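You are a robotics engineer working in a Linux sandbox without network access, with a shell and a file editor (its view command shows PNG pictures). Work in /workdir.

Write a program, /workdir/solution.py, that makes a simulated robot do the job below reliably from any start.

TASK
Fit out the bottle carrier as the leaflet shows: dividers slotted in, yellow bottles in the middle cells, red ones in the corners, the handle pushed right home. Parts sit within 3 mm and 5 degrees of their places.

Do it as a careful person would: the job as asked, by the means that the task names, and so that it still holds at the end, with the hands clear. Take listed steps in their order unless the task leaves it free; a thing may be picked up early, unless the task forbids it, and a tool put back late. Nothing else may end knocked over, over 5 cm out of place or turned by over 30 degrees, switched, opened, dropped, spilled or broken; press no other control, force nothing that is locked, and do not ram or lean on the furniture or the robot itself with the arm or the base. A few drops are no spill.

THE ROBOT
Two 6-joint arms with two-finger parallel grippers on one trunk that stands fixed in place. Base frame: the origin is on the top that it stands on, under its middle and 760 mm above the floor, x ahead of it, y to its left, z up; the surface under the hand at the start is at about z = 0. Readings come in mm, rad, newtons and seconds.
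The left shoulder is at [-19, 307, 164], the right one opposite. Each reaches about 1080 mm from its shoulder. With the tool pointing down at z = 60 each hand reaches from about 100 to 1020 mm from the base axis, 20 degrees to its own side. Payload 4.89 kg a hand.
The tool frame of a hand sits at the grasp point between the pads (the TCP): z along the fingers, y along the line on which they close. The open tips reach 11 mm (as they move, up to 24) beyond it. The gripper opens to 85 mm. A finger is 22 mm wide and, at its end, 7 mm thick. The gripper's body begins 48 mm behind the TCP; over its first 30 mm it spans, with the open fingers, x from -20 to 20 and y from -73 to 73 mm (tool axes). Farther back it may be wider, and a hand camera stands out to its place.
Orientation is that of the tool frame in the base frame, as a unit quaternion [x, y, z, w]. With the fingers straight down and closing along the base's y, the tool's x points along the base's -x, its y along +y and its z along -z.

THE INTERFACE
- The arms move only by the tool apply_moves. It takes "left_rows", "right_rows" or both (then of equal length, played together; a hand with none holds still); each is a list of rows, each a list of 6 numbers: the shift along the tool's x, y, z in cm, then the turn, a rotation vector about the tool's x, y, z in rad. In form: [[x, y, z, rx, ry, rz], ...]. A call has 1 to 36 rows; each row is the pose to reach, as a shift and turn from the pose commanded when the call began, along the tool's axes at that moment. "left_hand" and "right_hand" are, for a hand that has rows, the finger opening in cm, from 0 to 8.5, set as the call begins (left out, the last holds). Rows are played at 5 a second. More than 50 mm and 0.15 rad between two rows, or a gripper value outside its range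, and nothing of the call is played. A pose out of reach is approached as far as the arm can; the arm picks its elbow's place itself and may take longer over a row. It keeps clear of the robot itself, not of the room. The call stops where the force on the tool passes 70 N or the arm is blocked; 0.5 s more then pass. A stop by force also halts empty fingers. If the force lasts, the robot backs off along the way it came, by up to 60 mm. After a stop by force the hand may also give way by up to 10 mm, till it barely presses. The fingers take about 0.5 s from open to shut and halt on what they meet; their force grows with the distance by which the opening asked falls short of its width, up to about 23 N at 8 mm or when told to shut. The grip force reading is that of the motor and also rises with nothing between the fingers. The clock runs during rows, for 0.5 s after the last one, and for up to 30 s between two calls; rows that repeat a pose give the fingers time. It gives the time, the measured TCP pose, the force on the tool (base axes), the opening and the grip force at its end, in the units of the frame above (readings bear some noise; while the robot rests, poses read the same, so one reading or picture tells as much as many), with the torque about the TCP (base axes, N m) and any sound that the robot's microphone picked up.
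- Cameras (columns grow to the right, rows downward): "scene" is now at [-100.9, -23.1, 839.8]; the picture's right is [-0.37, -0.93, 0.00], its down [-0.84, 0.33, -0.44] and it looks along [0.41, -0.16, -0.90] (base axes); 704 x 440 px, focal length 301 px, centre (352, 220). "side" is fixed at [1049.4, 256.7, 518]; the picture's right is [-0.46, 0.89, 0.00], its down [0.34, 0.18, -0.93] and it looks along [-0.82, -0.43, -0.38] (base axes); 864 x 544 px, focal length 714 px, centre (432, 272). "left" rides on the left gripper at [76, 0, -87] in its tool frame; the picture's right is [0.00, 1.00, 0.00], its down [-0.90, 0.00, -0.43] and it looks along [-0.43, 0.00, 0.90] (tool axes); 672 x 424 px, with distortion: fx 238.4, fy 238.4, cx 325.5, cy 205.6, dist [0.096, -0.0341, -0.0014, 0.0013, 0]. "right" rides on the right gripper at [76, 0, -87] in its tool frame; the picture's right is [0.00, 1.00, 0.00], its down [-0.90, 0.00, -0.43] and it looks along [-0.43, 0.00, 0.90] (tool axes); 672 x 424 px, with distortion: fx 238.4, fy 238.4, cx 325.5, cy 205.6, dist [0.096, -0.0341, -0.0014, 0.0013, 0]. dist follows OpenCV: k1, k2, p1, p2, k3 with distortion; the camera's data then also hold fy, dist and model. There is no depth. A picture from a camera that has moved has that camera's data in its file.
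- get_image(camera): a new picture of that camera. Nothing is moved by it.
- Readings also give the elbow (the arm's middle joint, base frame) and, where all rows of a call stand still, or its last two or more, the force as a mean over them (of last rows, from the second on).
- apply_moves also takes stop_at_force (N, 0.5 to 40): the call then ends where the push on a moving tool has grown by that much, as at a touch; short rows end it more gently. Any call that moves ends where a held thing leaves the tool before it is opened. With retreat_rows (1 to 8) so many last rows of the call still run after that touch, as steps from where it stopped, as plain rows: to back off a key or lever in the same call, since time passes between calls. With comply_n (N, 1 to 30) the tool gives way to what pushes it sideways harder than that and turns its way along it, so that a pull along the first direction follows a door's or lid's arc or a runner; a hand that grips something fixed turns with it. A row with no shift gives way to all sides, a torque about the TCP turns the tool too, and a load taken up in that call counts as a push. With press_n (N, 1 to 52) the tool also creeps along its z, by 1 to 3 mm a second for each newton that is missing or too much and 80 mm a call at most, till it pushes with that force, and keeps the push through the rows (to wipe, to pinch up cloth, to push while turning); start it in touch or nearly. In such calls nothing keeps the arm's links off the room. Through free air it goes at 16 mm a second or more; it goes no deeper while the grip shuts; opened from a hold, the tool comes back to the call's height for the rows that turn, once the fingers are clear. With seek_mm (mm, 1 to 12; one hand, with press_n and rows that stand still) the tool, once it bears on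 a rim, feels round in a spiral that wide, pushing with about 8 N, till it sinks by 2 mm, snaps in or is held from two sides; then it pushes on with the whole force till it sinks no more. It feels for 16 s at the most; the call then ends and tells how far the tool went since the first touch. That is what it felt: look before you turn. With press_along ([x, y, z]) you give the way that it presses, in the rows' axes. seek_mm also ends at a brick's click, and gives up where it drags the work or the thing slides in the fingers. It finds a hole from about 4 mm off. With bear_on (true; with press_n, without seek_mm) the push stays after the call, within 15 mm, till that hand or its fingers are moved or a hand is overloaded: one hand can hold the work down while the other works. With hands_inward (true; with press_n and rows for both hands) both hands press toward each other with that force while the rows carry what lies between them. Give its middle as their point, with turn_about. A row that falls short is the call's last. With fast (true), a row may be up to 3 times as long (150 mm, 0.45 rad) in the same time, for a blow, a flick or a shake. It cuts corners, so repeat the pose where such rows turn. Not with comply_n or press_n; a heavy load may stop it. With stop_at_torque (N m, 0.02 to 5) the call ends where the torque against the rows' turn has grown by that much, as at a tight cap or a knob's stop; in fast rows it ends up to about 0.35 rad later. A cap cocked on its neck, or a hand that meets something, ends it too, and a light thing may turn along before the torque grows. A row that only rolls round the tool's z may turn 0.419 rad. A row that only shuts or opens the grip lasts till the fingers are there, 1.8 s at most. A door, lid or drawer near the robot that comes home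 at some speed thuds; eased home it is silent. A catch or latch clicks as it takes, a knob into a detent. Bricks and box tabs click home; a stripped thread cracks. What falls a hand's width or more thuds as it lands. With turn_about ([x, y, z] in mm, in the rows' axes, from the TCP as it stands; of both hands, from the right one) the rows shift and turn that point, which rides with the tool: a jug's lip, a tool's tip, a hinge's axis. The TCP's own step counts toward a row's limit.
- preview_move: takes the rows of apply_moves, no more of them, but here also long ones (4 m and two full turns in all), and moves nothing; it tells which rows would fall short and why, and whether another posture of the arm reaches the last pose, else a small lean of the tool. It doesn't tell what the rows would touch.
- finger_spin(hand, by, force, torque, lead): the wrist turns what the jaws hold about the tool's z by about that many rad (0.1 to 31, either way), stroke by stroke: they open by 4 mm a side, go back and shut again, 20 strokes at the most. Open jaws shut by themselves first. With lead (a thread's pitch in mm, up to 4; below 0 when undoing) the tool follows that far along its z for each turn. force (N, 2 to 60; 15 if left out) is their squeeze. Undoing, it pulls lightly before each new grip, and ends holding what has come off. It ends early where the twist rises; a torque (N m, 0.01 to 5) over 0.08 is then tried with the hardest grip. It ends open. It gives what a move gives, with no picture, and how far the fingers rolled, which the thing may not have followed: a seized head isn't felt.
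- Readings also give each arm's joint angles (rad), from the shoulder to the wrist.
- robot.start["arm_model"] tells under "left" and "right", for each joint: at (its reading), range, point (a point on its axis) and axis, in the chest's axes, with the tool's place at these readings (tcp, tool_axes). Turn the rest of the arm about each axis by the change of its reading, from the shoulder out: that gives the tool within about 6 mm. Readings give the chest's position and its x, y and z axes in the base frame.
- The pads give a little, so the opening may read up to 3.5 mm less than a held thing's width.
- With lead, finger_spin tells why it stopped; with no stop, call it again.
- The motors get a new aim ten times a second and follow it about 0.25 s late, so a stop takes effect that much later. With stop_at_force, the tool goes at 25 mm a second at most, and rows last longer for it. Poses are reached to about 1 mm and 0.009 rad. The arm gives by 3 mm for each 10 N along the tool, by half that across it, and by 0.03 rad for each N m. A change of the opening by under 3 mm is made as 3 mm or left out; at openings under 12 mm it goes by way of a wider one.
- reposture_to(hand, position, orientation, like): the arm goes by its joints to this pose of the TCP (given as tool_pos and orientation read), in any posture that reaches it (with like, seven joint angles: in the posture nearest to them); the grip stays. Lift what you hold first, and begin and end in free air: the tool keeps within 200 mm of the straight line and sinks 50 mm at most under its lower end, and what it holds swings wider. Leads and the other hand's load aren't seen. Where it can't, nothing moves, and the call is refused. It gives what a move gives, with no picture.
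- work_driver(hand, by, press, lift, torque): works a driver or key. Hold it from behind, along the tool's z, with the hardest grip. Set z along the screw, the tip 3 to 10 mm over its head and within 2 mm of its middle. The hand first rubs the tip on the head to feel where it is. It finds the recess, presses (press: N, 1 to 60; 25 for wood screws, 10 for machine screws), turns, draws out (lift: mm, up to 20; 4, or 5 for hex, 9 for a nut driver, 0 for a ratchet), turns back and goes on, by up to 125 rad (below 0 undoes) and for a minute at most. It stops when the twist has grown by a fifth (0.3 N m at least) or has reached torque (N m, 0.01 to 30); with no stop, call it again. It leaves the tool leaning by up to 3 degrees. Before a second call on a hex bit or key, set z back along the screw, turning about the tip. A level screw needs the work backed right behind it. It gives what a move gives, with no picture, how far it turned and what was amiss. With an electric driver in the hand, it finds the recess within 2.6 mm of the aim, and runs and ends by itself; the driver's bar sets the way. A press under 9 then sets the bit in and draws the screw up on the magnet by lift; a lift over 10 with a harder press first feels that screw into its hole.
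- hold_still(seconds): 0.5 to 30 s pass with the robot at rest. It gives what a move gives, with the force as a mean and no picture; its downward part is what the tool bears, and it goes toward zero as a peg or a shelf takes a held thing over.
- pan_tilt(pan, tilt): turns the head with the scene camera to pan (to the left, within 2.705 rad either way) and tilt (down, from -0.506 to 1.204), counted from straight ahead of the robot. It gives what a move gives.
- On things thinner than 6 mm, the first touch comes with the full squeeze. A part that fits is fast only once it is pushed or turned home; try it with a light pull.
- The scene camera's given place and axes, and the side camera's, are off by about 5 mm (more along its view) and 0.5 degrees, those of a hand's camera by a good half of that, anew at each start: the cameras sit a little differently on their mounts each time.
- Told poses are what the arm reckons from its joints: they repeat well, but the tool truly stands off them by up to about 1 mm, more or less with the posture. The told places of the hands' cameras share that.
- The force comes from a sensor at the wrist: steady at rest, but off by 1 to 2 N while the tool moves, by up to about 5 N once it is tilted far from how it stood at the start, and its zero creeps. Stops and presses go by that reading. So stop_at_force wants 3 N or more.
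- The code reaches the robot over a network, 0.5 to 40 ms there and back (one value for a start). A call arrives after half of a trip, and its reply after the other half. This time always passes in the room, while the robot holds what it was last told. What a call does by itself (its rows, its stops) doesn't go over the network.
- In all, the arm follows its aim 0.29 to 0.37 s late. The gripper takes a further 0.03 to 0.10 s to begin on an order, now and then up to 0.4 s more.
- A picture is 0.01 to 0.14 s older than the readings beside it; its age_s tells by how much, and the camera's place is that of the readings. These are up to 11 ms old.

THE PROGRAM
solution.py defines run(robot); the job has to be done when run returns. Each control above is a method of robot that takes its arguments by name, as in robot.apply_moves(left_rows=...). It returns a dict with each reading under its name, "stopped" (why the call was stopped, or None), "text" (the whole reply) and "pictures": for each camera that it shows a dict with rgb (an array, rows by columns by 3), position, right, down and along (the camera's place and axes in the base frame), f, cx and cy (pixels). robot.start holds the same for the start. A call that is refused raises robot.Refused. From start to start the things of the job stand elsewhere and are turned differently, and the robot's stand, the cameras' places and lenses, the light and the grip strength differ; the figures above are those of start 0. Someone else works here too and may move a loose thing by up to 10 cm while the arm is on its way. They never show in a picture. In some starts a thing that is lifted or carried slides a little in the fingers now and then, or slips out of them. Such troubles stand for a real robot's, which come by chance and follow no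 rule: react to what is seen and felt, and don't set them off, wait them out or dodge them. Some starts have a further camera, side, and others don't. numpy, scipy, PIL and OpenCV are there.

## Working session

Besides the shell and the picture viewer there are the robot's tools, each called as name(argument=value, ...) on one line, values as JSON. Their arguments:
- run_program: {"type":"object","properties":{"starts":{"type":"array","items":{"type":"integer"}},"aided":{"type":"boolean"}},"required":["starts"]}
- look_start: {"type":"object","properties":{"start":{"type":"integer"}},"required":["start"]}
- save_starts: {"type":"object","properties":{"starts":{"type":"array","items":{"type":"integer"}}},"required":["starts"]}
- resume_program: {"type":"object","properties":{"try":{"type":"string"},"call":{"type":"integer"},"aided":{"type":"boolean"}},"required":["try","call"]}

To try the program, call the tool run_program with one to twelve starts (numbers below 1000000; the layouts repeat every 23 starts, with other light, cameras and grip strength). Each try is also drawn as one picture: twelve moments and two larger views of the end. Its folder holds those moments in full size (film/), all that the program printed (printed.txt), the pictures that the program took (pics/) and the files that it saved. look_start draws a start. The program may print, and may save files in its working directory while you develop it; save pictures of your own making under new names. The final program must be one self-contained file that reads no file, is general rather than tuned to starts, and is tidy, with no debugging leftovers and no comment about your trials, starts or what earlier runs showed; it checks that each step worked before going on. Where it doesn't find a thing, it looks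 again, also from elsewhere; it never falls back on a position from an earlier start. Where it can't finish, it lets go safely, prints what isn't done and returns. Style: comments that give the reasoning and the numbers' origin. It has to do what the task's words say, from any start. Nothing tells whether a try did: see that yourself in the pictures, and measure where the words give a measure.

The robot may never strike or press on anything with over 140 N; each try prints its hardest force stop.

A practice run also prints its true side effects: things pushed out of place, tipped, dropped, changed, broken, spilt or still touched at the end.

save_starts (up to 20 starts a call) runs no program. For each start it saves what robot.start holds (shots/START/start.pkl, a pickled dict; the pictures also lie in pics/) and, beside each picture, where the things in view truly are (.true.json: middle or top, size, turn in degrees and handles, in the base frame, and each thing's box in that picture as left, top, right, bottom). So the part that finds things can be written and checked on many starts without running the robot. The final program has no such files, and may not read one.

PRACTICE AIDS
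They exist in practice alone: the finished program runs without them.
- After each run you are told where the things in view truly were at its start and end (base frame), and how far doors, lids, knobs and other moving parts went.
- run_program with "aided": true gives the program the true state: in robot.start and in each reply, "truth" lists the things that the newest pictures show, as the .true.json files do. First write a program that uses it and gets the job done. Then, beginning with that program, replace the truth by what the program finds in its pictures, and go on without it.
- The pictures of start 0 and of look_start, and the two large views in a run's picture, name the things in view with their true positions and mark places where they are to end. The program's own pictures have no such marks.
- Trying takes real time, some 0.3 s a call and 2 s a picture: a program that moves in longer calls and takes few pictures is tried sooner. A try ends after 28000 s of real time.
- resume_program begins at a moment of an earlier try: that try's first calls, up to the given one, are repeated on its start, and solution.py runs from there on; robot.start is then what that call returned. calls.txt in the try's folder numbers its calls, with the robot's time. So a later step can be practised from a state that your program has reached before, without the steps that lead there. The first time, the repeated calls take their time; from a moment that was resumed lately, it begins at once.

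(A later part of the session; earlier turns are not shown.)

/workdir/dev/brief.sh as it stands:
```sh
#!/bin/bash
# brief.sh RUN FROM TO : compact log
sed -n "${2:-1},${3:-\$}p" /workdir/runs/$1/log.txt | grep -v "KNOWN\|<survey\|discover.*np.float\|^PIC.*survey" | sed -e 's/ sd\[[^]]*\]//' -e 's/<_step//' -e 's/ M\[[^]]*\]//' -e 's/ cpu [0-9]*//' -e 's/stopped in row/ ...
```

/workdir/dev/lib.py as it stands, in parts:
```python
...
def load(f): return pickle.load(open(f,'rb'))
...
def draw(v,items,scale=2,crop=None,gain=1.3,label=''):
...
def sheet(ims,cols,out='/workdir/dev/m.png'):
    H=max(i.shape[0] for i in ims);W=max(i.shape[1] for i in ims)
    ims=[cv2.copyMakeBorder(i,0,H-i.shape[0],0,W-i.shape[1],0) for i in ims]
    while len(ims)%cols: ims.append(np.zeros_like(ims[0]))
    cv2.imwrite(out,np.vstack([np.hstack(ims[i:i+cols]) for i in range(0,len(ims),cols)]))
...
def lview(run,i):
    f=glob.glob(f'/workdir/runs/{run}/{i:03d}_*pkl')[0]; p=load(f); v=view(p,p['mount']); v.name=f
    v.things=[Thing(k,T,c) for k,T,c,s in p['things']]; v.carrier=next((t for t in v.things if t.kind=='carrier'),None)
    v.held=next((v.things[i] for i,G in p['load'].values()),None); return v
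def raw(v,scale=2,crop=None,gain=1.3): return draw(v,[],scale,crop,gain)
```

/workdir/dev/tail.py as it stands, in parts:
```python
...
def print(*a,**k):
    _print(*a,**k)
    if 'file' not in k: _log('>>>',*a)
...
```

```bash
cd /workdir; cat src/e_vision.py; cat dev/lib.py
```

```text
# ------------------------------------------------------------------ pictures


def nudge(step):
    """The pose of a small step: a shift in mm and a turn in degrees about x, y and z."""
    return pose(step[:3], rotation(np.radians(step[3:])))


CLEAR_EDGE = 0.04       # a change of 4 % a pixel is about three times what wood grain and noise give
BEARINGS = 12


def edge_votes(rgb):
    """For each of twelve bearings, how clearly (0 to 1) an edge runs that way at each pixel."""
    gx, gy = cv2.Sobel(rgb, -1, 1, 0, scale=1 / 8), cv2.Sobel(rgb, -1, 0, 1, scale=1 / 8)
    xx, xy, yy = (gx * gx).sum(2), (gx * gy).sum(2), (gy * gy).sum(2)
    # Relative to the local brightness, so that shade matters little; 40 keeps the grain of dark places down.
    power = (xx + yy) / (np.linalg.norm(cv2.blur(rgb, (7, 7)), axis=2) + 40) ** 2
    clear, doubled = power / (power + (2 * CLEAR_EDGE) ** 2), np.arctan2(-2 * xy, yy - xx)
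    return np.array([clear * np.exp(6 * (np.cos(doubled - np.float32(2 * np.pi * k / BEARINGS)) - 1)) for k in range(BEARINGS)])


def soften(votes, blur):
    """Blurred, so that a coarse search does not step over an edge, and less their surroundings, so that clutter earns nothing."""
    return np.array([cv2.GaussianBlur(layer, (0, 0), blur) - cv2.blur(layer, (21, 21)) for layer in votes])


def bearing_index(directions):
    return np.rint(np.arctan2(directions[..., 1], directions[..., 0]) * BEARINGS / np.pi).astype(int) % BEARINGS


class View:
    """One picture, with the camera's pose and the balls of the robot that may stand in its way."""

    def __init__(self, picture, correction, blockers):
        self.rgb = cv2.GaussianBlur(picture["rgb"].astype(np.float32), (0, 0), 0.6)
        axes = Rotation.from_matrix(np.array([picture["right"], picture["down"], picture["along"]]).T).as_matrix()
        self.told = pose(picture["position"], axes)
        self.pose = self.told @ correction
        self.focal = np.array([picture["f"], picture.get("fy", picture["f"])])
        self.centre = np.array([picture["cx"], picture["cy"]])
        self.distortion = picture.get("dist", np.zeros(5))
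        self.blockers = blockers

    @cached_property
    def votes(self):
        """Edge votes for a coarse and for a fine search, as bytes to spare memory."""
        votes = edge_votes(self.rgb)
        return [np.rint(127 * soften(votes, blur)).astype(np.int8) for blur in (2.0, 0.7)]

    def pixels(self, points, camera=None):
        camera = self.pose if camera is None else camera
        local = (points - camera[:3, 3]) @ camera[:3, :3]
        x, y = (local[..., k] / np.maximum(local[..., 2], 1e-3) for k in (0, 1))
        k1, k2, p1, p2, k3 = self.distortion
        r2 = np.minimum(x * x + y * y, 2.6)     # beyond the picture's corners the polynomial would fold back
        stretch = 1 + r2 * (k1 + r2 * (k2 + r2 * k3))
        x, y = np.clip(x, -9, 9), np.clip(y, -9, 9)
        bent = np.stack([x * stretch + 2 * p1 * x * y + p2 * (r2 + 2 * x * x), y * stretch + p1 * (r2 + 2 * y * y) + 2 * p2 * x * y], -1)
        return bent * self.focal + self.centre

    def framed(self, pixels, margin=3):
        return np.all((pixels > margin) & (pixels < np.array(self.rgb.shape[1::-1]) - 1 - margin), axis=-1)

    def sees(self, points, things):
        """Which points are in the picture and hidden neither by the robot nor by one of the things."""
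        seen = self.framed(self.pixels(points))
        eye = self.pose[:3, 3]
        rays, balls = points[seen] - eye, self.blockers[:, :3] - eye
        reach = np.linalg.norm(rays, axis=1)[:, None]
        along = rays @ balls.T / reach
        blocked = (along > 0) & (along < reach) & ((balls ** 2).sum(1) - along ** 2 < self.blockers[:, 3] ** 2)
        seen[seen] = ~blocked.any(1)
        for thing in things:
            back = inverse(thing.pose)
            for solid in OPAQUE[thing.kind]:
                # Shrunk a little, so that a body does not hide its own edges.
                seen[seen] = ~solid.hides(place(back, eye), place(back, points[seen]), -0.3)
        return seen

    def sample(self, pixels, image=None):
        image = self.rgb if image is None else image
        flat = pixels.reshape(len(pixels), -1, 2).astype(np.float32)
        return cv2.remap(image, flat, None, cv2.INTER_LINEAR, borderMode=cv2.BORDER_REPLICATE).reshape(*pixels.shape[:-1], *image.shape[2:])


# ------------------------------------------------------------------ outlines


def strokes(lines, spacing):
    """Points along straight lines, short of their ends, and the lines' directions there."""
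    points, directions = [], []
    for a, b in np.array(lines, float):
        count = max(1, int(np.linalg.norm(b - a) / spacing))
        points.append(a + np.outer((np.arange(count) + 0.5) / count, b - a))
        directions.append(np.tile(unit(b - a), (count, 1)))
    return np.vstack(points), np.vstack(directions)


def chain(corners):
    return list(zip(corners, corners[1:]))


def carrier_outline():
    # The boards' edges are bevelled, so the inner ones show 0.9 and 0.4 mm outside the inner faces.
    end_inner, half_inner = END_INNER + 0.9, HALF_INNER + 0.4
    lines = []
    for s in (-1, 1):
        lines += [((-END_INNER, s * v, WALL_TOP), (END_INNER, s * v, WALL_TOP)) for v in (half_inner, HALF_OUTER)]
        lines += chain([(-END_OUTER, s * HALF_OUTER, 0), (END_OUTER, s * HALF_OUTER, 0)])
        lines += chain([(s * END_OUTER, -HALF_OUTER, 0), (s * END_OUTER, HALF_OUTER, 0)])
        for u, shape in ((end_inner, END_SHAPE[1:4]), (END_OUTER, END_SHAPE[:4])):
            lines.append(((s * u, -14, END_TOP), (s * u, 14, END_TOP)))
            for t in (-1, 1):
                lines += chain([(s * u, t * v, z) for v, z in shape])
    return strokes(lines, 4.0)


def sheet_outline(kind, eye):
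    height = SHEET_SIZE[kind][1]
    slot = (height - SLOT_DEPTH, height - CHAMFER) if kind == "long" else (CHAMFER, SLOT_DEPTH)
    along, across = [], []
    for leaf in leaves(kind):
        along += [(leaf[0], leaf[1]), (leaf[4], leaf[5])]
        for foot, brow in ((leaf[3], leaf[4]), (leaf[6], leaf[5])):     # the two chamfers at the leaf's top
            at_slot = abs(foot[0]) < 50
            along.append([(foot[0], z) for z in (slot if at_slot else (CHAMFER, height - CHAMFER))])
            beyond = np.sign(foot[0] - brow[0]) * (eye[0] - foot[0])
            if at_slot and kind == "short":     # the web above its slot leaves a dark groove beside each leaf
                across += [brow, (foot[0], height)]
            elif beyond < height - eye[2]:      # the chamfer faces away from the eye
                across.append(brow)
            else:
                across += [foot, brow] if at_slot and beyond > 0 else [foot]
    # Seen edge-on from above, as in the hand, only the short edges across its top tell where a divider is along its
    # length and how it is pitched. The long ones are then thinned out, or their slight bias would outvote these.
    edge_on = abs(eye[1]) < 8 and eye[2] > height + 30
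    lengthwise = strokes([[(x, s * SHEET / 2, z) for x, z in line] for line in along for s in (-1, 1)], 25 if edge_on else 4)
    crosswise = strokes([((x, -1.8, z), (x, 1.8, z)) for x, z in across], 0.6 if edge_on else 1.2)
    return np.vstack([lengthwise[0], crosswise[0]]), np.vstack([lengthwise[1], crosswise[1]])


def turned_outline(shape, eye):
    """The silhouette of a turned shape with flat ends, and the whole rim of an end that faces the eye."""
    out, bearing = np.hypot(*eye[:2]), np.arctan2(eye[1], eye[0])
    rings = np.array([(0, shape[0][1]), *shape, (0, shape[-1][1])], float)
    rise = np.diff(rings, axis=0)
    # A point of a band faces the eye where swing * cos(its angle from the eye's bearing) + level > 0.
    swing, level = rise[:, 1] * out, -rise[:, 1] * rings[:-1, 0] - rise[:, 0] * (eye[2] - rings[:-1, 1])
    lines = []
    for k, (radius, z) in enumerate(shape):
        angles = np.linspace(-np.pi, np.pi, int(2 * radius) + 1)
        facing = np.cos((angles[1:] + angles[:-1]) / 2)[:, None] * swing[k:k + 2] + level[k:k + 2] > 0
        arcs = chain([(radius * np.cos(bearing + a), radius * np.sin(bearing + a), z) for a in angles])
        lines += [arc for arc, (below, above) in zip(arcs, facing) if below != above or (above and k in (0, len(shape) - 1))]
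        if k and abs(level[k]) < swing[k]:
            for a in bearing + np.arccos(-level[k] / swing[k]) * np.array([-1, 1]):
                lines.append([(r * np.cos(a), r * np.sin(a), height) for r, height in shape[k - 1:k + 1]])
    return lines


CARRIER_OUTLINE = carrier_outline()


def outline(thing, eye):
    """Points on the edges that a thing may show to an eye (in its own frame), and the edges' directions."""
    if thing.kind == "carrier":
        return CARRIER_OUTLINE
    if thing.kind in SHEET_SIZE:
        return sheet_outline(thing.kind, eye)
    shapes = (BARE_FILLING, CAP) if thing.kind == "bottle" and thing.pose[2, 2] < 0.5 else TURNED[thing.kind]
    return strokes([line for shape in shapes for line in turned_outline(shape, eye)], 4.0)


class Edges:
    """The edges of a thing as one view should show them."""

    def __init__(self, view, thing, others):
        points, directions = outline(thing, place(inverse(thing.pose), view.pose[:3, 3]))
        world = place(thing.pose, points)
        at = view.pixels(world)
        run = view.pixels(place(thing.pose, points + directions)) - at
        # An edge that points at the camera has no direction in the picture.
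        keep = np.linalg.norm(run, axis=1) * np.linalg.norm(world - view.pose[:3, 3], axis=1) > 0.25 * view.focal[0]
        keep[keep] = view.sees(world[keep], [thing, *others])
        self.view, self.points, self.at, self.along = view, points[keep], at[keep], unit(run[keep])
        self.across = self.along[:, ::-1] * (1, -1)

    def shifts(self, where, camera=None):
        """How far each edge point moves across its edge when thing and camera are at these poses."""
        return ((self.view.pixels(place(where, self.points), camera) - self.at) * self.across).sum(1)

    def votes(self, poses, fine):
        """For each of many poses of the thing, the sum of the picture's votes along its edges."""
        table = self.view.votes[fine]
        pixels = self.view.pixels(self.points @ poses[:, :3, :3].transpose(0, 2, 1) + poses[:, None, :3, 3])
        columns, rows = np.moveaxis(np.rint(pixels).astype(int), -1, 0)
        return table[bearing_index(self.along), np.clip(rows, 0, table.shape[1] - 1), np.clip(columns, 0, table.shape[2] - 1)].sum(1)

    def nearest(self, spread):
        """For each point the offset of the clearest edge within about spread pixels, and that edge's weight from 0 to 1."""
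        if not len(self.at):
            return np.zeros((2, 0))
        steps = np.arange(-5.5, 5.6, 0.5)
        grid = (self.at[:, None, None] + steps[:, None, None] * self.across[:, None, None]
                + np.array([-1.5, 0, 1.5])[:, None] * self.along[:, None, None])
        colours = self.view.sample(grid).mean(2)
        sharp = np.linalg.norm(colours[:, 2:] - colours[:, :-2], axis=2) / (np.linalg.norm(colours, axis=2).mean(1, keepdims=True) + 40)
        before, peak, after, offsets = sharp[:, :-2], sharp[:, 1:-1], sharp[:, 2:], steps[2:-2]
        weight = np.where((peak > before) & (peak >= after), peak ** 2 / (peak ** 2 + CLEAR_EDGE ** 2), 0)
        best = (weight * np.exp(-0.5 * (offsets / spread) ** 2)).argmax(1)
        a, b, c, w = (values[np.arange(len(best)), best] for values in (before, peak, after, weight))
        return offsets[best] + 0.25 * (a - c) / np.minimum(a - 2 * b + c, -1e-9) * (w > 0), w


def slopes(function, count):
    """The derivatives of a function of so many numbers, at zero."""
    zero = function(np.zeros(count))
    return np.array([(function(0.05 * step) - zero) / 0.05 for step in np.eye(count)]).T


def robust_step(slope, offsets, weights, prior, scale):
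    """The least-squares step that explains the offsets, with outliers set aside. prior = (value so far, spread)."""
    step = np.zeros(slope.shape[1])
    for narrow in (3, 2, 1.4, 1, 1):
        w = weights / (1 + ((offsets - slope @ step) / (narrow * scale)) ** 2) ** 2
        normal = slope.T @ (w[:, None] * slope) + np.diag(prior[1] ** -2.0)
        step = np.linalg.solve(normal, slope.T @ (w * offsets) - prior[0] / prior[1] ** 2)
    return step, normal


class Fit:
    """A thing's pose after fitting its outline to pictures. Of the count outline points in view, the share support lies on edges."""

    def __init__(self, views, thing, others, ranges, pivot=None, search=True):
        """ranges: how far the thing may be off along and about each axis of the pivot frame (its own if None)."""
        self.views, self.thing, self.others = views, thing, [other for other in others if other is not thing]
        self.free, self.pivot = np.flatnonzero(ranges), thing.pose if pivot is None else pivot
        ranges = np.array(ranges, float)[self.free]
        # In pixels. A bottle shows the edge of its glass against a light ground, and that of its filling against a dark one.
        on_edge = 1.2 if thing.kind == "bottle" else 0.8
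        self.pose, self.support, self.count, self.numbers = thing.pose, 0.0, 0, np.zeros(len(ranges))
        for spread in [None] * search + [2.5, 1.5, 1.2]:
            edges = [Edges(view, Thing(thing.kind, self.pose), self.others) for view in views]
            slope = slopes(lambda step: np.concatenate([e.shifts(self.moved(self.numbers + step)[0]) for e in edges]), len(ranges))
            self.count = len(slope)
            if self.count < 12:
                self.support = 0.0
                return
            if spread is None:
                step = self.search(edges, slope, ranges)
            else:
                offsets, weights = np.hstack([e.nearest(spread) for e in edges])
                step, normal = robust_step(slope, offsets, weights, (self.numbers, ranges / 3), 0.8)
                self.support = float(np.mean(weights * (np.abs(offsets - slope @ step) < on_edge)))
            self.numbers = self.numbers + step
            self.pose = self.moved(self.numbers)[0]
        self.spread = np.sqrt(np.diag(np.linalg.inv(normal)))

    def moved(self, numbers):
        """The thing's pose for each row of numbers."""
        steps = np.zeros((len(np.atleast_2d(numbers)), 6))
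        steps[:, self.free] = numbers
        poses = np.tile(np.eye(4), (len(steps), 1, 1))
        poses[:, :3, :3], poses[:, :3, 3] = Rotation.from_rotvec(steps[:, 3:], degrees=True).as_matrix(), steps[:, :3]
        return self.pivot @ poses @ (inverse(self.pivot) @ self.thing.pose)

    def search(self, edges, slope, ranges):
        """Of all steps within the ranges, the one that lays most of the outline on edges. Coarse to fine."""
        pixel = 1 / np.maximum(np.percentile(np.abs(slope), 90, axis=0), 1e-3)     # what shifts the outline by a pixel
        centres, extent = np.zeros((1, len(ranges))), ranges
        for fine, stride in enumerate((2.5, 1.0)):
            counts = np.maximum(2 * extent / (stride * pixel), 1)
            while counts.prod() * len(centres) > 4000:
                counts = np.maximum(0.9 * counts, 1)
            counts = np.rint(counts).astype(int) | 1
            axes = [(np.arange(n) - n // 2) * 2 * r / n for n, r in zip(counts, extent)]
            steps = (centres[:, None] + np.stack(np.meshgrid(*axes), -1).reshape(-1, len(ranges))).reshape(-1, len(ranges))
            poses = self.moved(steps)
            centres = steps[np.argsort(-sum(e.votes(poses, fine) for e in edges))[:10]]
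            extent = np.minimum(extent, 1.5 * extent / counts)
        return centres[0]


def calibrate(views, carrier, others):
    """The correction of a camera's told mount, and the carrier's pose, from views of the carrier from several sides."""
    # Each view is first fitted by itself, as the mount's error puts the carrier elsewhere in each.
    edges, others = [], [other for other in others if other is not carrier]
    for view in views:
        fit = Fit([view], carrier, others, (15, 15, 0, 0, 0, 5))
        fit = Fit([view], Thing("carrier", fit.pose), others, (9, 9, 16, 0, 0, 1.5))
        fit = Fit([view], Thing("carrier", fit.pose), others, (4, 4, 7, 0.8, 0.8, 1.5), search=False)
        if fit.support > 0.5:
            edges.append(Edges(view, Thing("carrier", fit.pose), others))
    if len(edges) < 2:
        return None
    # A mount is off by about 3 mm, more along the view, and 0.3 degrees; the tool stands off its told place by up to 1 mm.
    spreads = np.r_[3, 3, 6, 0.4, 0.4, 0.4, 20, 20, 5, [0.25] * 3 * len(edges)]
    numbers = np.zeros(len(spreads))

    def shifts(n):
        where = carrier.pose @ nudge([n[6], n[7], 0, 0, 0, n[8]])
        return np.concatenate([e.shifts(where, pose(off) @ e.view.told @ nudge(n[:6])) for e, off in zip(edges, n[9:].reshape(-1, 3))])

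    offsets, weights = np.hstack([e.nearest(1.2) for e in edges])
    for scale in (8, 1.5, 0.7):
        slope = slopes(lambda step: shifts(numbers + step), len(numbers))
        numbers += robust_step(slope, offsets - shifts(numbers), weights / 4, (numbers, spreads), scale)[0]
    return nudge(numbers[:6]), carrier.pose @ nudge([numbers[6], numbers[7], 0, 0, 0, numbers[8]])
import glob,pickle,sys,os,time
sys.path.insert(0,'/workdir/dev')
for _f in sorted(glob.glob('/workdir/src/[a-z]_*.py')): exec(compile(open(_f).read(),_f,'exec'))
_d=pickle.load(open('/workdir/shots/12/start.pkl','rb'))
ARMS={h:Arm(h,_d['arm_model'][h],np.array(_d['chest position'])) for h in HANDS}
def load(f): return pickle.load(open(f,'rb'))
def toolof(p,h): n=p['now']; return pose(n[h+'_tool_pos'],Rotation.from_quat(n[h+'_orientation']).as_matrix())
def blockers(p):
    n=p['now']; cam=np.array(p['position'])
    b=np.vstack([x for h in HANDS for x in (*ARMS[h].links(np.delete(n[h+'_joint angles'],2)),place_balls(toolof(p,h),gripper_balls(n[h+'_width'])))])
    return b[np.linalg.norm(b[:,:3]-cam,axis=1)>b[:,3]+30]
def view(f,corr=np.eye(4)):
    p=load(f) if isinstance(f,str) else f; v=View(p,corr,blockers(p)); v.p=p; v.name=f if isinstance(f,str) else ''; return v
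NAMES={'long':'long divider','short':'short divider','handle':'carrier handle','carrier':'bottle carrier'}
def true_pose(kind,t):
    c=np.array(t['centre'])
    if kind=='carrier': return pose((*c[:2],0))@turn(Z,t['yaw'])
    if kind in('long','short'): return pose(c)@turn(Z,t['yaw'])@shift(0,0,-t['size'][2]/2)
    if kind=='bottle': return pose((*c[:2],t['foot_top_z'][0]))
    return pose(c)@turn(Z,t['yaw']+90)@shift(-121)@turn(Y,90)
def true_things(truth):
    out=[]
    for t in truth:
        kind=next((k for k,v in NAMES.items() if v==t['name']),'bottle' if 'small' in t['name'] else None)
        if kind: th=Thing(kind,true_pose(kind,t),t['name'].split()[1] if kind=='bottle' else None); th.t=t; out.append(th)
    return out
def draw(v,items,scale=2,crop=None,gain=1.3,label=''):
    im=np.clip(cv2.resize(v.p['rgb'][:,:,::-1],None,fx=scale,fy=scale,interpolation=cv2.INTER_CUBIC)*float(gain),0,255).astype(np.uint8)
    for th,others in items:
        e=Edges(v,th,others)
        if not len(e.at): continue
        o,w=e.nearest(1.2)
        for a,oo,ww in zip(e.at,o,w):
            c=(0,255,0) if abs(oo)<.8 and ww>.4 else (0,0,255) if ww>.4 else (255,128,0)
            cv2.circle(im,tuple(np.rint(((a+.5)*scale-.5)*16).astype(int)),16,c,-1,cv2.LINE_AA,4)
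    if crop: im=im[int(crop[1]*scale):int(crop[3]*scale),int(crop[0]*scale):int(crop[2]*scale)].copy()
    cv2.putText(im,label or os.path.basename(v.name),(8,22),0,.6,(0,255,255),2); return im
def sheet(ims,cols,out='/workdir/dev/m.png'):
    H=max(i.shape[0] for i in ims);W=max(i.shape[1] for i in ims)
    ims=[cv2.copyMakeBorder(i,0,H-i.shape[0],0,W-i.shape[1],0) for i in ims]
    while len(ims)%cols: ims.append(np.zeros_like(ims[0]))
    cv2.imwrite(out,np.vstack([np.hstack(ims[i:i+cols]) for i in range(0,len(ims),cols)]))
np.set_printoptions(precision=2,suppress=True,linewidth=170)
@lru_cache(None)
def cal(run):
    out={}
    for h,tag in(('right','r'),('left','l')):
        V=[view(f) for f in sorted(glob.glob(f'/workdir/runs/{run}/*cal{tag}.pkl'))]
        oth=[t for t in true_things(V[0].p['truth']) if t.kind!='carrier']
        y={'0':-117,'2':-117,'7':-117,'8':-17}[run.split('start')[1]]
        out[h],out['C']=calibrate(V,Thing('carrier',pose((228,y-4,0))@turn(Z,-88)),oth)
    out['scene']=np.eye(4); return out
def cview(run,i):
    f=glob.glob(f'/workdir/runs/{run}/{i:03d}_*pkl')[0] if isinstance(i,int) else i; p=load(f); v=view(p,cal(run)[p['camera']]); v.name=f; return v
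def lview(run,i):
    f=glob.glob(f'/workdir/runs/{run}/{i:03d}_*pkl')[0]; p=load(f); v=view(p,p['mount']); v.name=f
    v.things=[Thing(k,T,c) for k,T,c,s in p['things']]; v.carrier=next((t for t in v.things if t.kind=='carrier'),None)
    v.held=next((v.things[i] for i,G in p['load'].values()),None); return v
def raw(v,scale=2,crop=None,gain=1.3): return draw(v,[],scale,crop,gain)
```

```bash
cd /workdir/dev; cat > t_a.py <<'E'
from lib import *
ims=[]
for i in (32,33,41,72):
    v=lview('042_start102',i)
    oth=[t for t in v.things]
    ims.append(draw(v,[(v.held,oth)],3,(220,130,440,340),1.2)); 
    ims.append(raw(v,3,(220,130,440,340),1.2))
sheet([ims[0],ims[1],ims[2],ims[3],ims[4],ims[5]],2)
E
python t_a.py
```

```text
(no output)
```

View /workdir/dev/m.png

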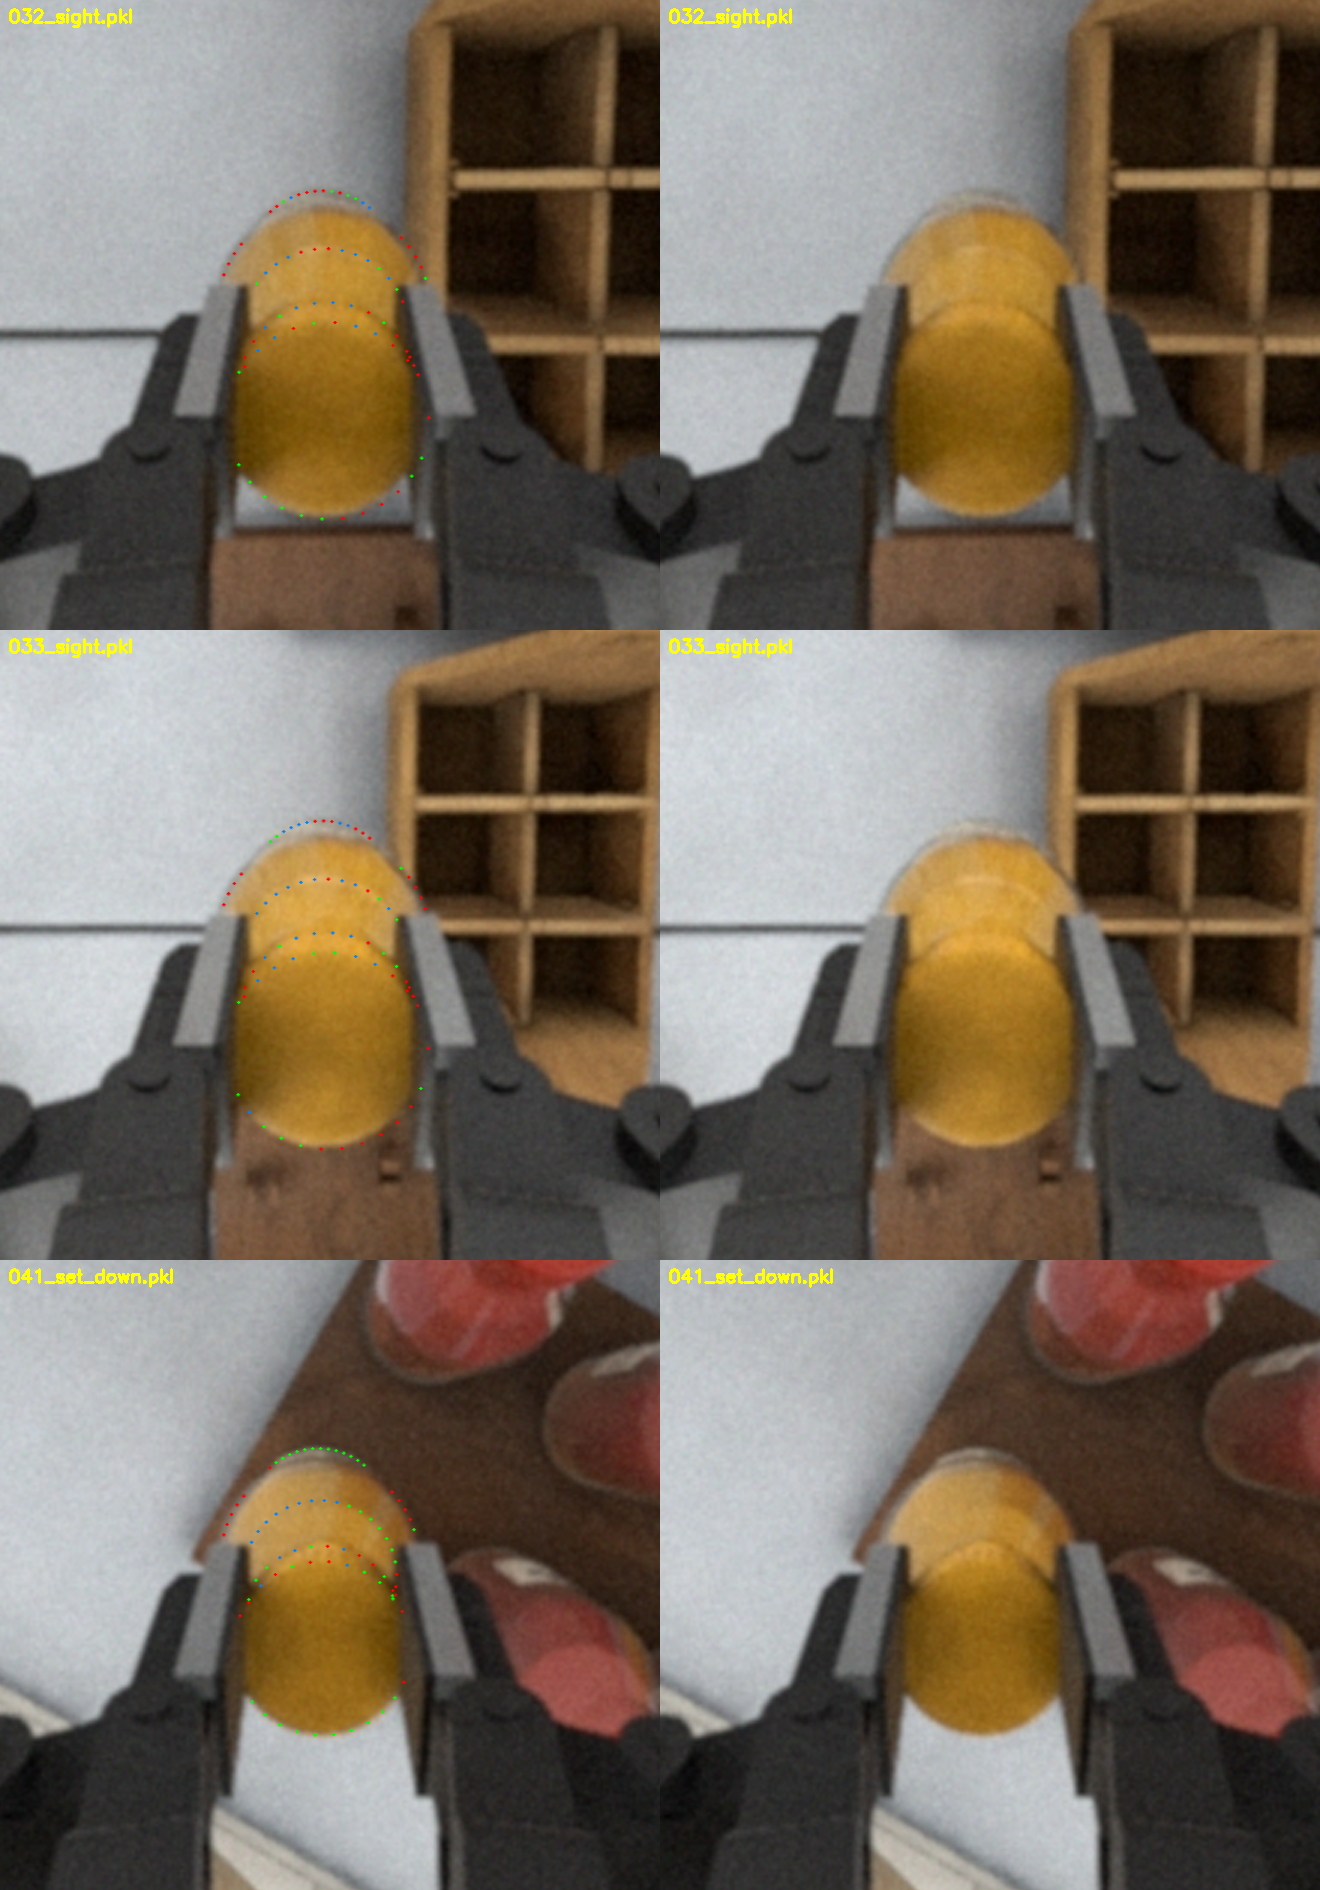

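```bash
cd /workdir/dev; W=190 ./brief.sh 042_start102 600 612; echo ...; W=190 ./brief.sh 042_start102 640 850 | grep -v "f carrier\|fit$" | tail -90; cat t_bh.py
```

```text
  r t567.0 n7 f8.0 p[314.4,-476.7,206.6] F[-0.1,0.1,-3.3] w26.4 set_down<let_go 
PIC 082_set_down right set_down<let_go
   f bottle s0.62 n75 [0.4] ERR[3.1,0.8,-4.7] tilt 0/0.3 measure_load
  r t569.7 n7 f8.0 p[314.9,-476.3,183.1] F[-0.3,0.7,-0.7] w26.4 set_down<let_go row 6: TOUCH
  r t571.5 n4 f p[314.9,-476.3,183.1] F[-0.1,0.5,0.3] w46.0 grip<release<set_down 
  r t574.0 n9 f p[325.9,-469.6,241.4] F[-0.1,0.3,-0.2] w46.0 set_down<let_go 
  r t575.7 n5 f p[326.1,-469.4,271.5] F[-0.3,0.6,0.0] w46.0 rise<set_down<let_go 
  r t581.5 n15 f p[401.3,-285.6,729.4] F[0.1,-0.7,-2.4] w46.0 travel<park<look_down 
   f carrier s0.85 n537 [-0.3,-0.1,-0.2,-0.0]  fit
...
  r t638.9 n8 f6 p[193.5,-114.4,261.3] F[-0.5,1.1,-3.8] w26.4 leg<advance row 6: TOUCH
PIC 092_sight right sight<leg<advance
   f bottle s0.36 n72 [1.6] ERR[0.4,3.7,-0.8] tilt 2/0.3 measure_load
   f bottle s0.38 n94 [11.0,-0.0,23.7,0.0,-3.7,0.0] ERR[0.3,-10.6,-19.9] tilt 2/3.7 measure_load
  r t640.7 n4 f20.0 p[191.8,-116.0,274.9] F[0.0,1.1,-5.3] w26.4 leg<advance 
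  r t642.8 n7 f6 p[191.8,-115.6,261.3] F[-0.1,1.7,-3.6] w26.4 leg<advance row 5: TOUCH
PIC 093_sight right sight<leg<advance
   f bottle s0.32 n72 [2.1] ERR[0.4,5.1,-0.4] tilt 3/0.4 measure_load
   f bottle s0.41 n96 [13.3,-0.1,20.3,0.0,-3.2,0.0] ERR[0.5,-10.6,-16.0] tilt 3/3.6 measure_load
  r t644.7 n4 f20.0 p[194.0,-112.8,274.1] F[0.2,0.1,-5.0] w26.4 leg<advance 
  r t646.9 n7 f6 p[194.3,-112.2,260.5] F[-0.2,1.9,-3.0] w26.4 leg<advance row 5: TOUCH
PIC 094_sight right sight<leg<advance
   f bottle s0.33 n71 [2.3] ERR[0.8,5.9,-0.9] tilt 4/0.2 measure_load
   f bottle s0.36 n95 [12.8,0.1,21.9,-0.0,-2.7,-0.0] ERR[0.9,-10.7,-18.5] tilt 4/2.6 measure_load
  r t648.7 n4 f20.0 p[191.1,-113.3,273.6] F[-0.3,0.7,-5.5] w26.4 leg<advance 
  r t650.8 n7 f7 p[191.1,-113.4,260.4] F[0.0,1.1,-3.4] w26.4 leg<advance row 5: TOUCH
PIC 095_sight right sight<leg<advance
   f bottle s0.23 n71 [2.3] ERR[-0.0,7.0,-1.0] tilt 5/0.3 measure_load
   f bottle s0.42 n98 [14.6,-0.2,20.7,0.1,-2.4,0.0] ERR[0.2,-11.1,-16.9] tilt 5/2.5 measure_load
  r t652.6 n4 f20.0 p[195.0,-115.0,273.2] F[0.0,0.7,-5.4] w26.4 leg<advance 
  r t654.8 n7 f7 p[194.8,-115.5,260.6] F[0.1,1.1,-3.7] w26.4 leg<advance row 5: TOUCH
PIC 096_sight right sight<leg<advance
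   f bottle s0.25 n71 [2.6] ERR[0.4,6.5,-0.5] tilt 5/0.3 measure_load
   f bottle s0.40 n101 [9.9,-0.1,33.3,0.0,-2.3,0.0] ERR[0.5,-12.4,-30.1] tilt 5/2.1 measure_load
  r t656.6 n4 f20.0 p[191.2,-117.5,273.3] F[0.4,1.1,-5.4] w26.4 leg<advance 
  r t658.8 n7 f7 p[191.2,-117.9,260.8] F[-0.3,1.0,-3.8] w26.4 leg<advance row 5: TOUCH
PIC 097_sight right sight<leg<advance
   f bottle s0.26 n71 [2.6] ERR[0.2,7.6,-0.3] tilt 6/0.3 measure_load
   f bottle s0.46 n101 [13.3,-0.2,26.8,0.0,-1.9,0.0] ERR[0.4,-12.3,-22.7] tilt 6/2.1 measure_load
  r t660.6 n4 f20.0 p[195.3,-110.2,273.6] F[0.1,0.2,-5.7] w26.4 leg<advance 
  r t662.8 n7 f7 p[195.5,-110.7,259.9] F[-0.5,1.1,-3.9] w26.4 leg<advance row 5: TOUCH
PIC 098_sight right sight<leg<advance
   f bottle s0.23 n71 [3.6] ERR[1.0,7.9,0.7] tilt 6/0.3 measure_load
   f bottle s0.45 n101 [13.0,-0.0,28.0,-0.0,-2.0,-0.0] ERR[1.2,-12.0,-23.8] tilt 6/2.3 measure_load
  r t664.6 n4 f20.0 p[192.3,-113.9,272.2] F[0.2,0.9,-5.3] w26.4 leg<advance 
  r t666.8 n7 f12 p[192.2,-113.9,260.0] F[-0.4,1.3,-3.4] w26.4 leg<advance row 5: TOUCH
PIC 099_sight right sight<leg<advance
   f bottle s0.20 n71 [3.9] ERR[0.1,8.1,1.2] tilt 7/0.3 measure_load
   f bottle s0.47 n100 [15.4,-0.1,23.1,0.0,-1.7,0.0] ERR[0.1,-12.7,-18.2] tilt 7/1.6 measure_load
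  r t675.6 n10 f20.0 p[344.7,-90.2,293.4] F[-0.2,0.7,-5.2] w26.4 advance 
>>> The yellow bottle: it did not go into its opening. Looking again.
  r t678.4 n10 f p[344.3,-89.5,417.9] F[-0.5,0.3,-5.3] w26.4 let_go 
  r t685.8 n33 f p[338.6,-463.3,244.9] F[-0.1,0.2,-3.4] w26.4 travel<carry<set_down 
PIC 100_set_down right set_down<let_go
   f bottle s0.23 n101 [-2.8] ERR[-10.9,-7.1,-21.6] tilt 8/0.3 measure_load
   f bottle s0.58 n61 [-15.2,0.2,-24.5,-0.1,-14.2,-0.0] ERR[29.1,16.6,-4.8] tilt 8/14.3 measure_load
  r t689.8 n8 f8.0 p[317.0,-475.9,208.0] F[-0.3,-0.3,-3.0] w26.4 set_down<let_go 
PIC 101_set_down right set_down<let_go
   f bottle s0.49 n62 [-1.5] ERR[25.4,15.3,-13.1] tilt 21/0.4 measure_load
   f bottle s0.34 n52 [-6.6,0.2,-27.0,-0.0,-12.8,-0.0] ERR[59.3,35.3,9.0] tilt 21/13.0 measure_load
  r t692.8 n7 f8.0 p[316.9,-475.8,176.7] F[0.2,-0.6,-2.3] w26.4 set_down<let_go 
  r t694.5 n4 f p[316.9,-475.8,176.7] F[-0.9,0.4,1.2] w46.0 grip<release<set_down 
  r t697.0 n9 f p[343.1,-460.6,225.8] F[-1.3,-0.3,0.7] w46.0 set_down<let_go 
  r t698.7 n5 f p[343.4,-460.6,268.0] F[-1.0,0.2,0.6] w46.0 rise<set_down<let_go 
  r t705.0 n17 f p[400.9,-286.2,730.5] F[0.5,0.0,-2.3] w46.0 travel<park<look_down 
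  r t715.6 n15 f p[400.4,-285.6,730.1] F[0.3,-0.1,-2.5] w46.0 travel<park<travel 
      discover bottle 5 None
      discover bottle 5 None
CHOSE bottle [224.0,-298.0,96.0] 12.0 ('right',[0.0,0.0,163.0],'lean',0.0)
  l t732.6 n15 f p[400.2,286.2,730.3] F[-0.8,0.9,0.0] w0.0 travel<park<travel 
  r t736.4 n15 f p[224.5,-298.2,268.0] F[0.3,0.5,0.5] w51.9 travel<reach<take 
PIC 107_review right review<reach<take
  r t739.9 n7 f8.0 p[224.8,-298.5,231.2] F[-0.1,0.5,0.2] w51.9 reach<take 
PIC 108_review right review<reach<take
  r t744.0 n8 f8.0 p[224.9,-298.2,176.4] F[-0.6,0.4,0.0] w51.9 reach<take 
  r t745.9 n4 f p[224.7,-298.1,176.6] F[-1.1,0.3,1.3] w26.8 grip<shut<take 
  r t748.2 n8 f p[225.0,-298.3,226.7] F[-0.3,1.0,-5.0] w26.8 take 
  r t754.7 n28 f p[345.9,-113.6,276.6] F[-0.4,0.5,-3.7] w26.8 travel<carry<arrive 
PIC 109_sight right sight<arrive
   f bottle s0.50 n150 [-1.0] ERR[1.7,1.4,-1.1] tilt 0/0.1 measure_load
   f bottle s0.54 n150 [0.1,-0.1,0.8,0.0,0.5,-0.0] ERR[1.2,1.0,-1.0] tilt 0/0.5 measure_load
  r t762.9 n10 f6 p[192.5,-114.5,277.6] F[0.1,0.7,-4.3] w26.8 leg<advance 
PIC 110_sight right sight<leg<advance
   f bottle s0.53 n149 [0.4] ERR[1.3,1.5,-0.7] tilt 0/0.1 measure_load
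   f bottle s0.61 n156 [4.3,-0.1,-8.7,0.1,-0.9,0.0] ERR[-1.3,-0.2,7.6] tilt 0/0.9 measure_load
  r t766.8 n8 f6 p[193.1,-115.0,229.0] F[0.0,0.8,-3.8] w26.8 leg<advance 
PIC 111_sight right sight<leg<advance
   f bottle s0.43 n151 [0.4] ERR[0.9,1.0,-0.9] tilt 0/0.1 measure_load
   f bottle s0.56 n147 [-0.1,-0.1,-0.4,0.0,0.8,-0.0] ERR[0.2,0.4,-1.0] tilt 0/0.7 measure_load
  r t771.0 n8 f12 p[193.3,-115.2,171.8] F[0.0,0.7,-3.8] w26.8 leg<advance 
  r t772.7 n9 f8.0 p[193.4,-114.9,170.9] F[0.4,0.6,-3.1] w26.8 leg<advance row 5: TOUCH
  r t774.4 n4 f p[193.4,-114.9,170.8] F[-0.1,0.5,-0.2] w46.4 grip<release 
  r t776.5 n7 f p[193.0,-115.4,267.8] F[-0.3,0.5,-1.1] w46.4 rise 
PIC 112_shows right shows<settle
   f bottle s0.70 n122 [1.0,0.4,-0.4] ERR[1.0,0.2,-0.7] tilt 0/0.0 shows
SETTLED True
=== STEP ('bottle','yellow') [0.0,33.0,8.0]
CHOSE bottle [266.0,-611.0,28.0] -inf None
>>> The yellow bottle: there is no room to stand it up. Looking again.
  r t782.3 n13 f p[400.0,-285.9,729.7] F[0.1,-0.2,-2.7] w46.4 travel<park<look_down 
from lib import *
from collections import Counter
first=Counter(); last=Counter(); rows=[]
for run in sorted(glob.glob('/workdir/runs/03[168]*')):
    seq=[]
    for f in sorted(glob.glob(run+'/[0-9]*.pkl')):
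        nm=os.path.basename(f)
        if 'sight' not in nm:
            if seq:
                first[seq[0][0]]+=1; last[seq[-1][0]]+=1; rows.append(seq)
            seq=[]; continue
        p=load(f)
        if not p['load']: continue
        h,(i,G)=next(iter(p['load'].items())); k,T,c,s=p['things'][i]
        if k!='bottle': continue
        tool=toolof(p,h); mid=place(tool@inverse(G),(0,0,82.5))
        ts=[t for t in p['truth'] if 'small' in t['name'] and np.linalg.norm(mid-t['centre'])<30]
        if not ts: continue
        t=ts[0]
        if not seq: G0=G
        e0=tool[:3,:3].T@(place(tool@inverse(G0),(0,0,82.5))-t['centre']); e=tool[:3,:3].T@(mid-t['centre'])
        seq.append((t['tilt'],e0,e,angle_between(G0[:3,2],-Z),t['size']))
print(first,last)
for name,k,j in(('prior at first',0,1),('prior at last',-1,1),('est before last',-1,2)):
    E=np.array([s[k][j] for s in rows]); print(name,len(E),E.mean(0),E.std(0))
E=np.array([s[-1][1] for s in rows]); m=np.abs(E[:,2])>3.5; print('slid',[ (s[0][0],s[-1][0],s[-1][1].round(0).tolist(),round(s[0][3])) for s,mm in zip(rows,m) if mm])
print(Counter(round(s[0][3]) for s in rows), rows[0][0][4])
```

```bash
cd /workdir/dev; sed -n 485,600p ../runs/042_start102/log.txt | grep "^  r" | cut -c1-130; python - <<'E'
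from lib import *
p=load(glob.glob('/workdir/runs/042_start102/080_*')[0])
print([t for t in p['truth'] if 'yellow' in t['name']])
E
```

```text
  r t481.6 n8 f8.0 p[318.4, -474.9, 176.2] F[-0.5, -0.3, 0.5] M[0.03, -0.07, -0.02] w51.9 reach<take<_step 
  r t483.3 n4 f p[318.4, -474.3, 176.5] F[-0.8, 0.9, 0.5] M[-0.07, -0.12, 0.03] w26.4 grip<shut<take 
  r t485.6 n8 f p[318.1, -474.4, 227.1] F[0.2, 0.3, -4.3] M[-0.05, 0.05, -0.01] w26.4 take<_step 
  r t492.1 n28 f p[344.1, -114.7, 276.0] F[0.0, 0.7, -5.5] M[-0.17, 0.01, -0.01] w26.4 travel<carry<arrive 
  r t494.3 n6 f p[344.4, -114.2, 375.2] F[-0.1, 0.4, -5.3] M[-0.14, -0.02, -0.01] w26.4 arrive<_step 
  r t497.4 n10 f p[345.1, -113.7, 275.8] F[0.0, 0.1, -4.7] M[-0.08, 0.01, 0.0] w26.4 travel<carry<arrive 
  r t499.6 n6 f p[345.0, -114.2, 375.1] F[0.0, 0.2, -5.0] M[-0.1, 0.02, -0.01] w26.4 arrive<_step 
  r t502.6 n10 f p[345.6, -113.9, 275.6] F[0.0, 0.6, -4.7] M[-0.15, 0.02, 0.02] w26.4 travel<carry<arrive 
  r t504.8 n6 f p[344.9, -114.6, 375.8] F[-0.1, 0.6, -5.2] M[-0.18, 0.02, 0.0] w26.4 arrive<_step 
  r t516.0 n12 f6 p[193.1, -114.1, 275.8] F[-0.2, -0.3, -4.8] M[-0.01, -0.01, -0.01] w26.4 leg<advance<_step 
  r t518.5 n8 f6 p[193.2, -114.4, 261.2] F[0.1, 1.2, -3.2] M[-0.03, 0.0, -0.01] w26.4 leg<advance<_step stopped in row 6 (right ha
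  r t520.3 n4 f20.0 p[192.3, -117.0, 274.8] F[0.0, 0.1, -5.3] M[-0.08, 0.01, 0.01] w26.4 leg<advance<_step 
  r t522.4 n8 f6 p[192.6, -116.2, 261.0] F[0.2, 1.6, -3.3] M[-0.08, 0.02, 0.0] w26.4 leg<advance<_step stopped in row 5 (right han
  r t524.3 n4 f20.0 p[193.2, -113.3, 274.7] F[-0.1, 0.6, -5.2] M[-0.14, -0.01, 0.01] w26.4 leg<advance<_step 
  r t526.4 n8 f6 p[193.7, -113.1, 260.7] F[0.3, 1.1, -3.0] M[-0.01, 0.08, -0.01] w26.4 leg<advance<_step stopped in row 6 (right h
  r t528.2 n4 f20.0 p[191.4, -113.9, 273.4] F[0.5, 0.3, -5.9] M[-0.16, 0.09, -0.02] w26.4 leg<advance<_step 
  r t530.4 n7 f7 p[191.6, -114.3, 260.5] F[-0.4, 0.2, -3.0] M[-0.1, -0.01, 0.02] w26.4 leg<advance<_step stopped in row 5 (right h
  r t532.2 n4 f20.0 p[194.3, -115.4, 273.3] F[-0.1, 0.4, -5.4] M[-0.14, 0.0, 0.0] w26.4 leg<advance<_step 
  r t534.3 n7 f7 p[194.5, -115.6, 260.5] F[-0.3, 1.1, -3.1] M[-0.05, 0.0, 0.0] w26.4 leg<advance<_step stopped in row 5 (right han
  r t536.2 n4 f20.0 p[191.0, -118.4, 273.1] F[0.4, 0.3, -5.6] M[-0.14, 0.06, -0.04] w26.4 leg<advance<_step 
  r t538.3 n7 f7 p[191.2, -117.6, 260.6] F[-0.2, 1.1, -2.7] M[-0.06, 0.01, 0.02] w26.4 leg<advance<_step stopped in row 5 (right h
  r t540.2 n4 f20.0 p[194.6, -111.1, 273.7] F[-0.4, 0.1, -5.3] M[-0.08, -0.04, 0.0] w26.4 leg<advance<_step 
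  r t542.3 n7 f7 p[194.9, -111.4, 259.9] F[-0.1, 1.8, -2.7] M[-0.1, 0.02, -0.02] w26.4 leg<advance<_step stopped in row 5 (right h
  r t544.1 n4 f20.0 p[193.5, -115.3, 272.5] F[0.6, 0.6, -5.8] M[-0.16, 0.1, -0.04] w26.4 leg<advance<_step 
  r t546.4 n7 f12 p[193.7, -114.3, 259.7] F[0.4, 1.4, -3.0] M[0.03, 0.04, -0.03] w26.4 leg<advance<_step stopped in row 5 (right h
  r t554.3 n10 f20.0 p[345.0, -115.5, 277.8] F[-0.2, 0.2, -4.7] M[-0.06, 0.01, 0.01] w26.4 advance<_step 
  r t557.0 n10 f p[344.2, -115.8, 402.7] F[-0.3, 0.4, -5.6] M[-0.11, -0.04, 0.02] w26.4 let_go<_step 
  r t564.3 n32 f p[317.4, -474.3, 229.9] F[-0.2, 0.0, -3.4] M[0.04, -0.08, 0.01] w26.4 travel<carry<set_down 
  r t567.0 n7 f8.0 p[314.4, -476.7, 206.6] F[-0.1, 0.1, -3.3] M[-0.03, -0.05, -0.02] w26.4 set_down<let_go<_step 
[{'name': 'small yellow bottle', 'centre': [194.0, -122.0, 180.0], 'size': [56.0, 56.0, 165.0], 'yaw': -33.0, 'tilt': 6, 'foot_top_z': [94.0, 267.0]}, {'name': 'small yellow bottle', 'centre': [223.0, -299.0, 97.0], 'size': [56.0, 56.0, 165.0], 'yaw': -90.0, 'tilt': 0, 'foot_top_z': [14.0, 179.0]}]
```

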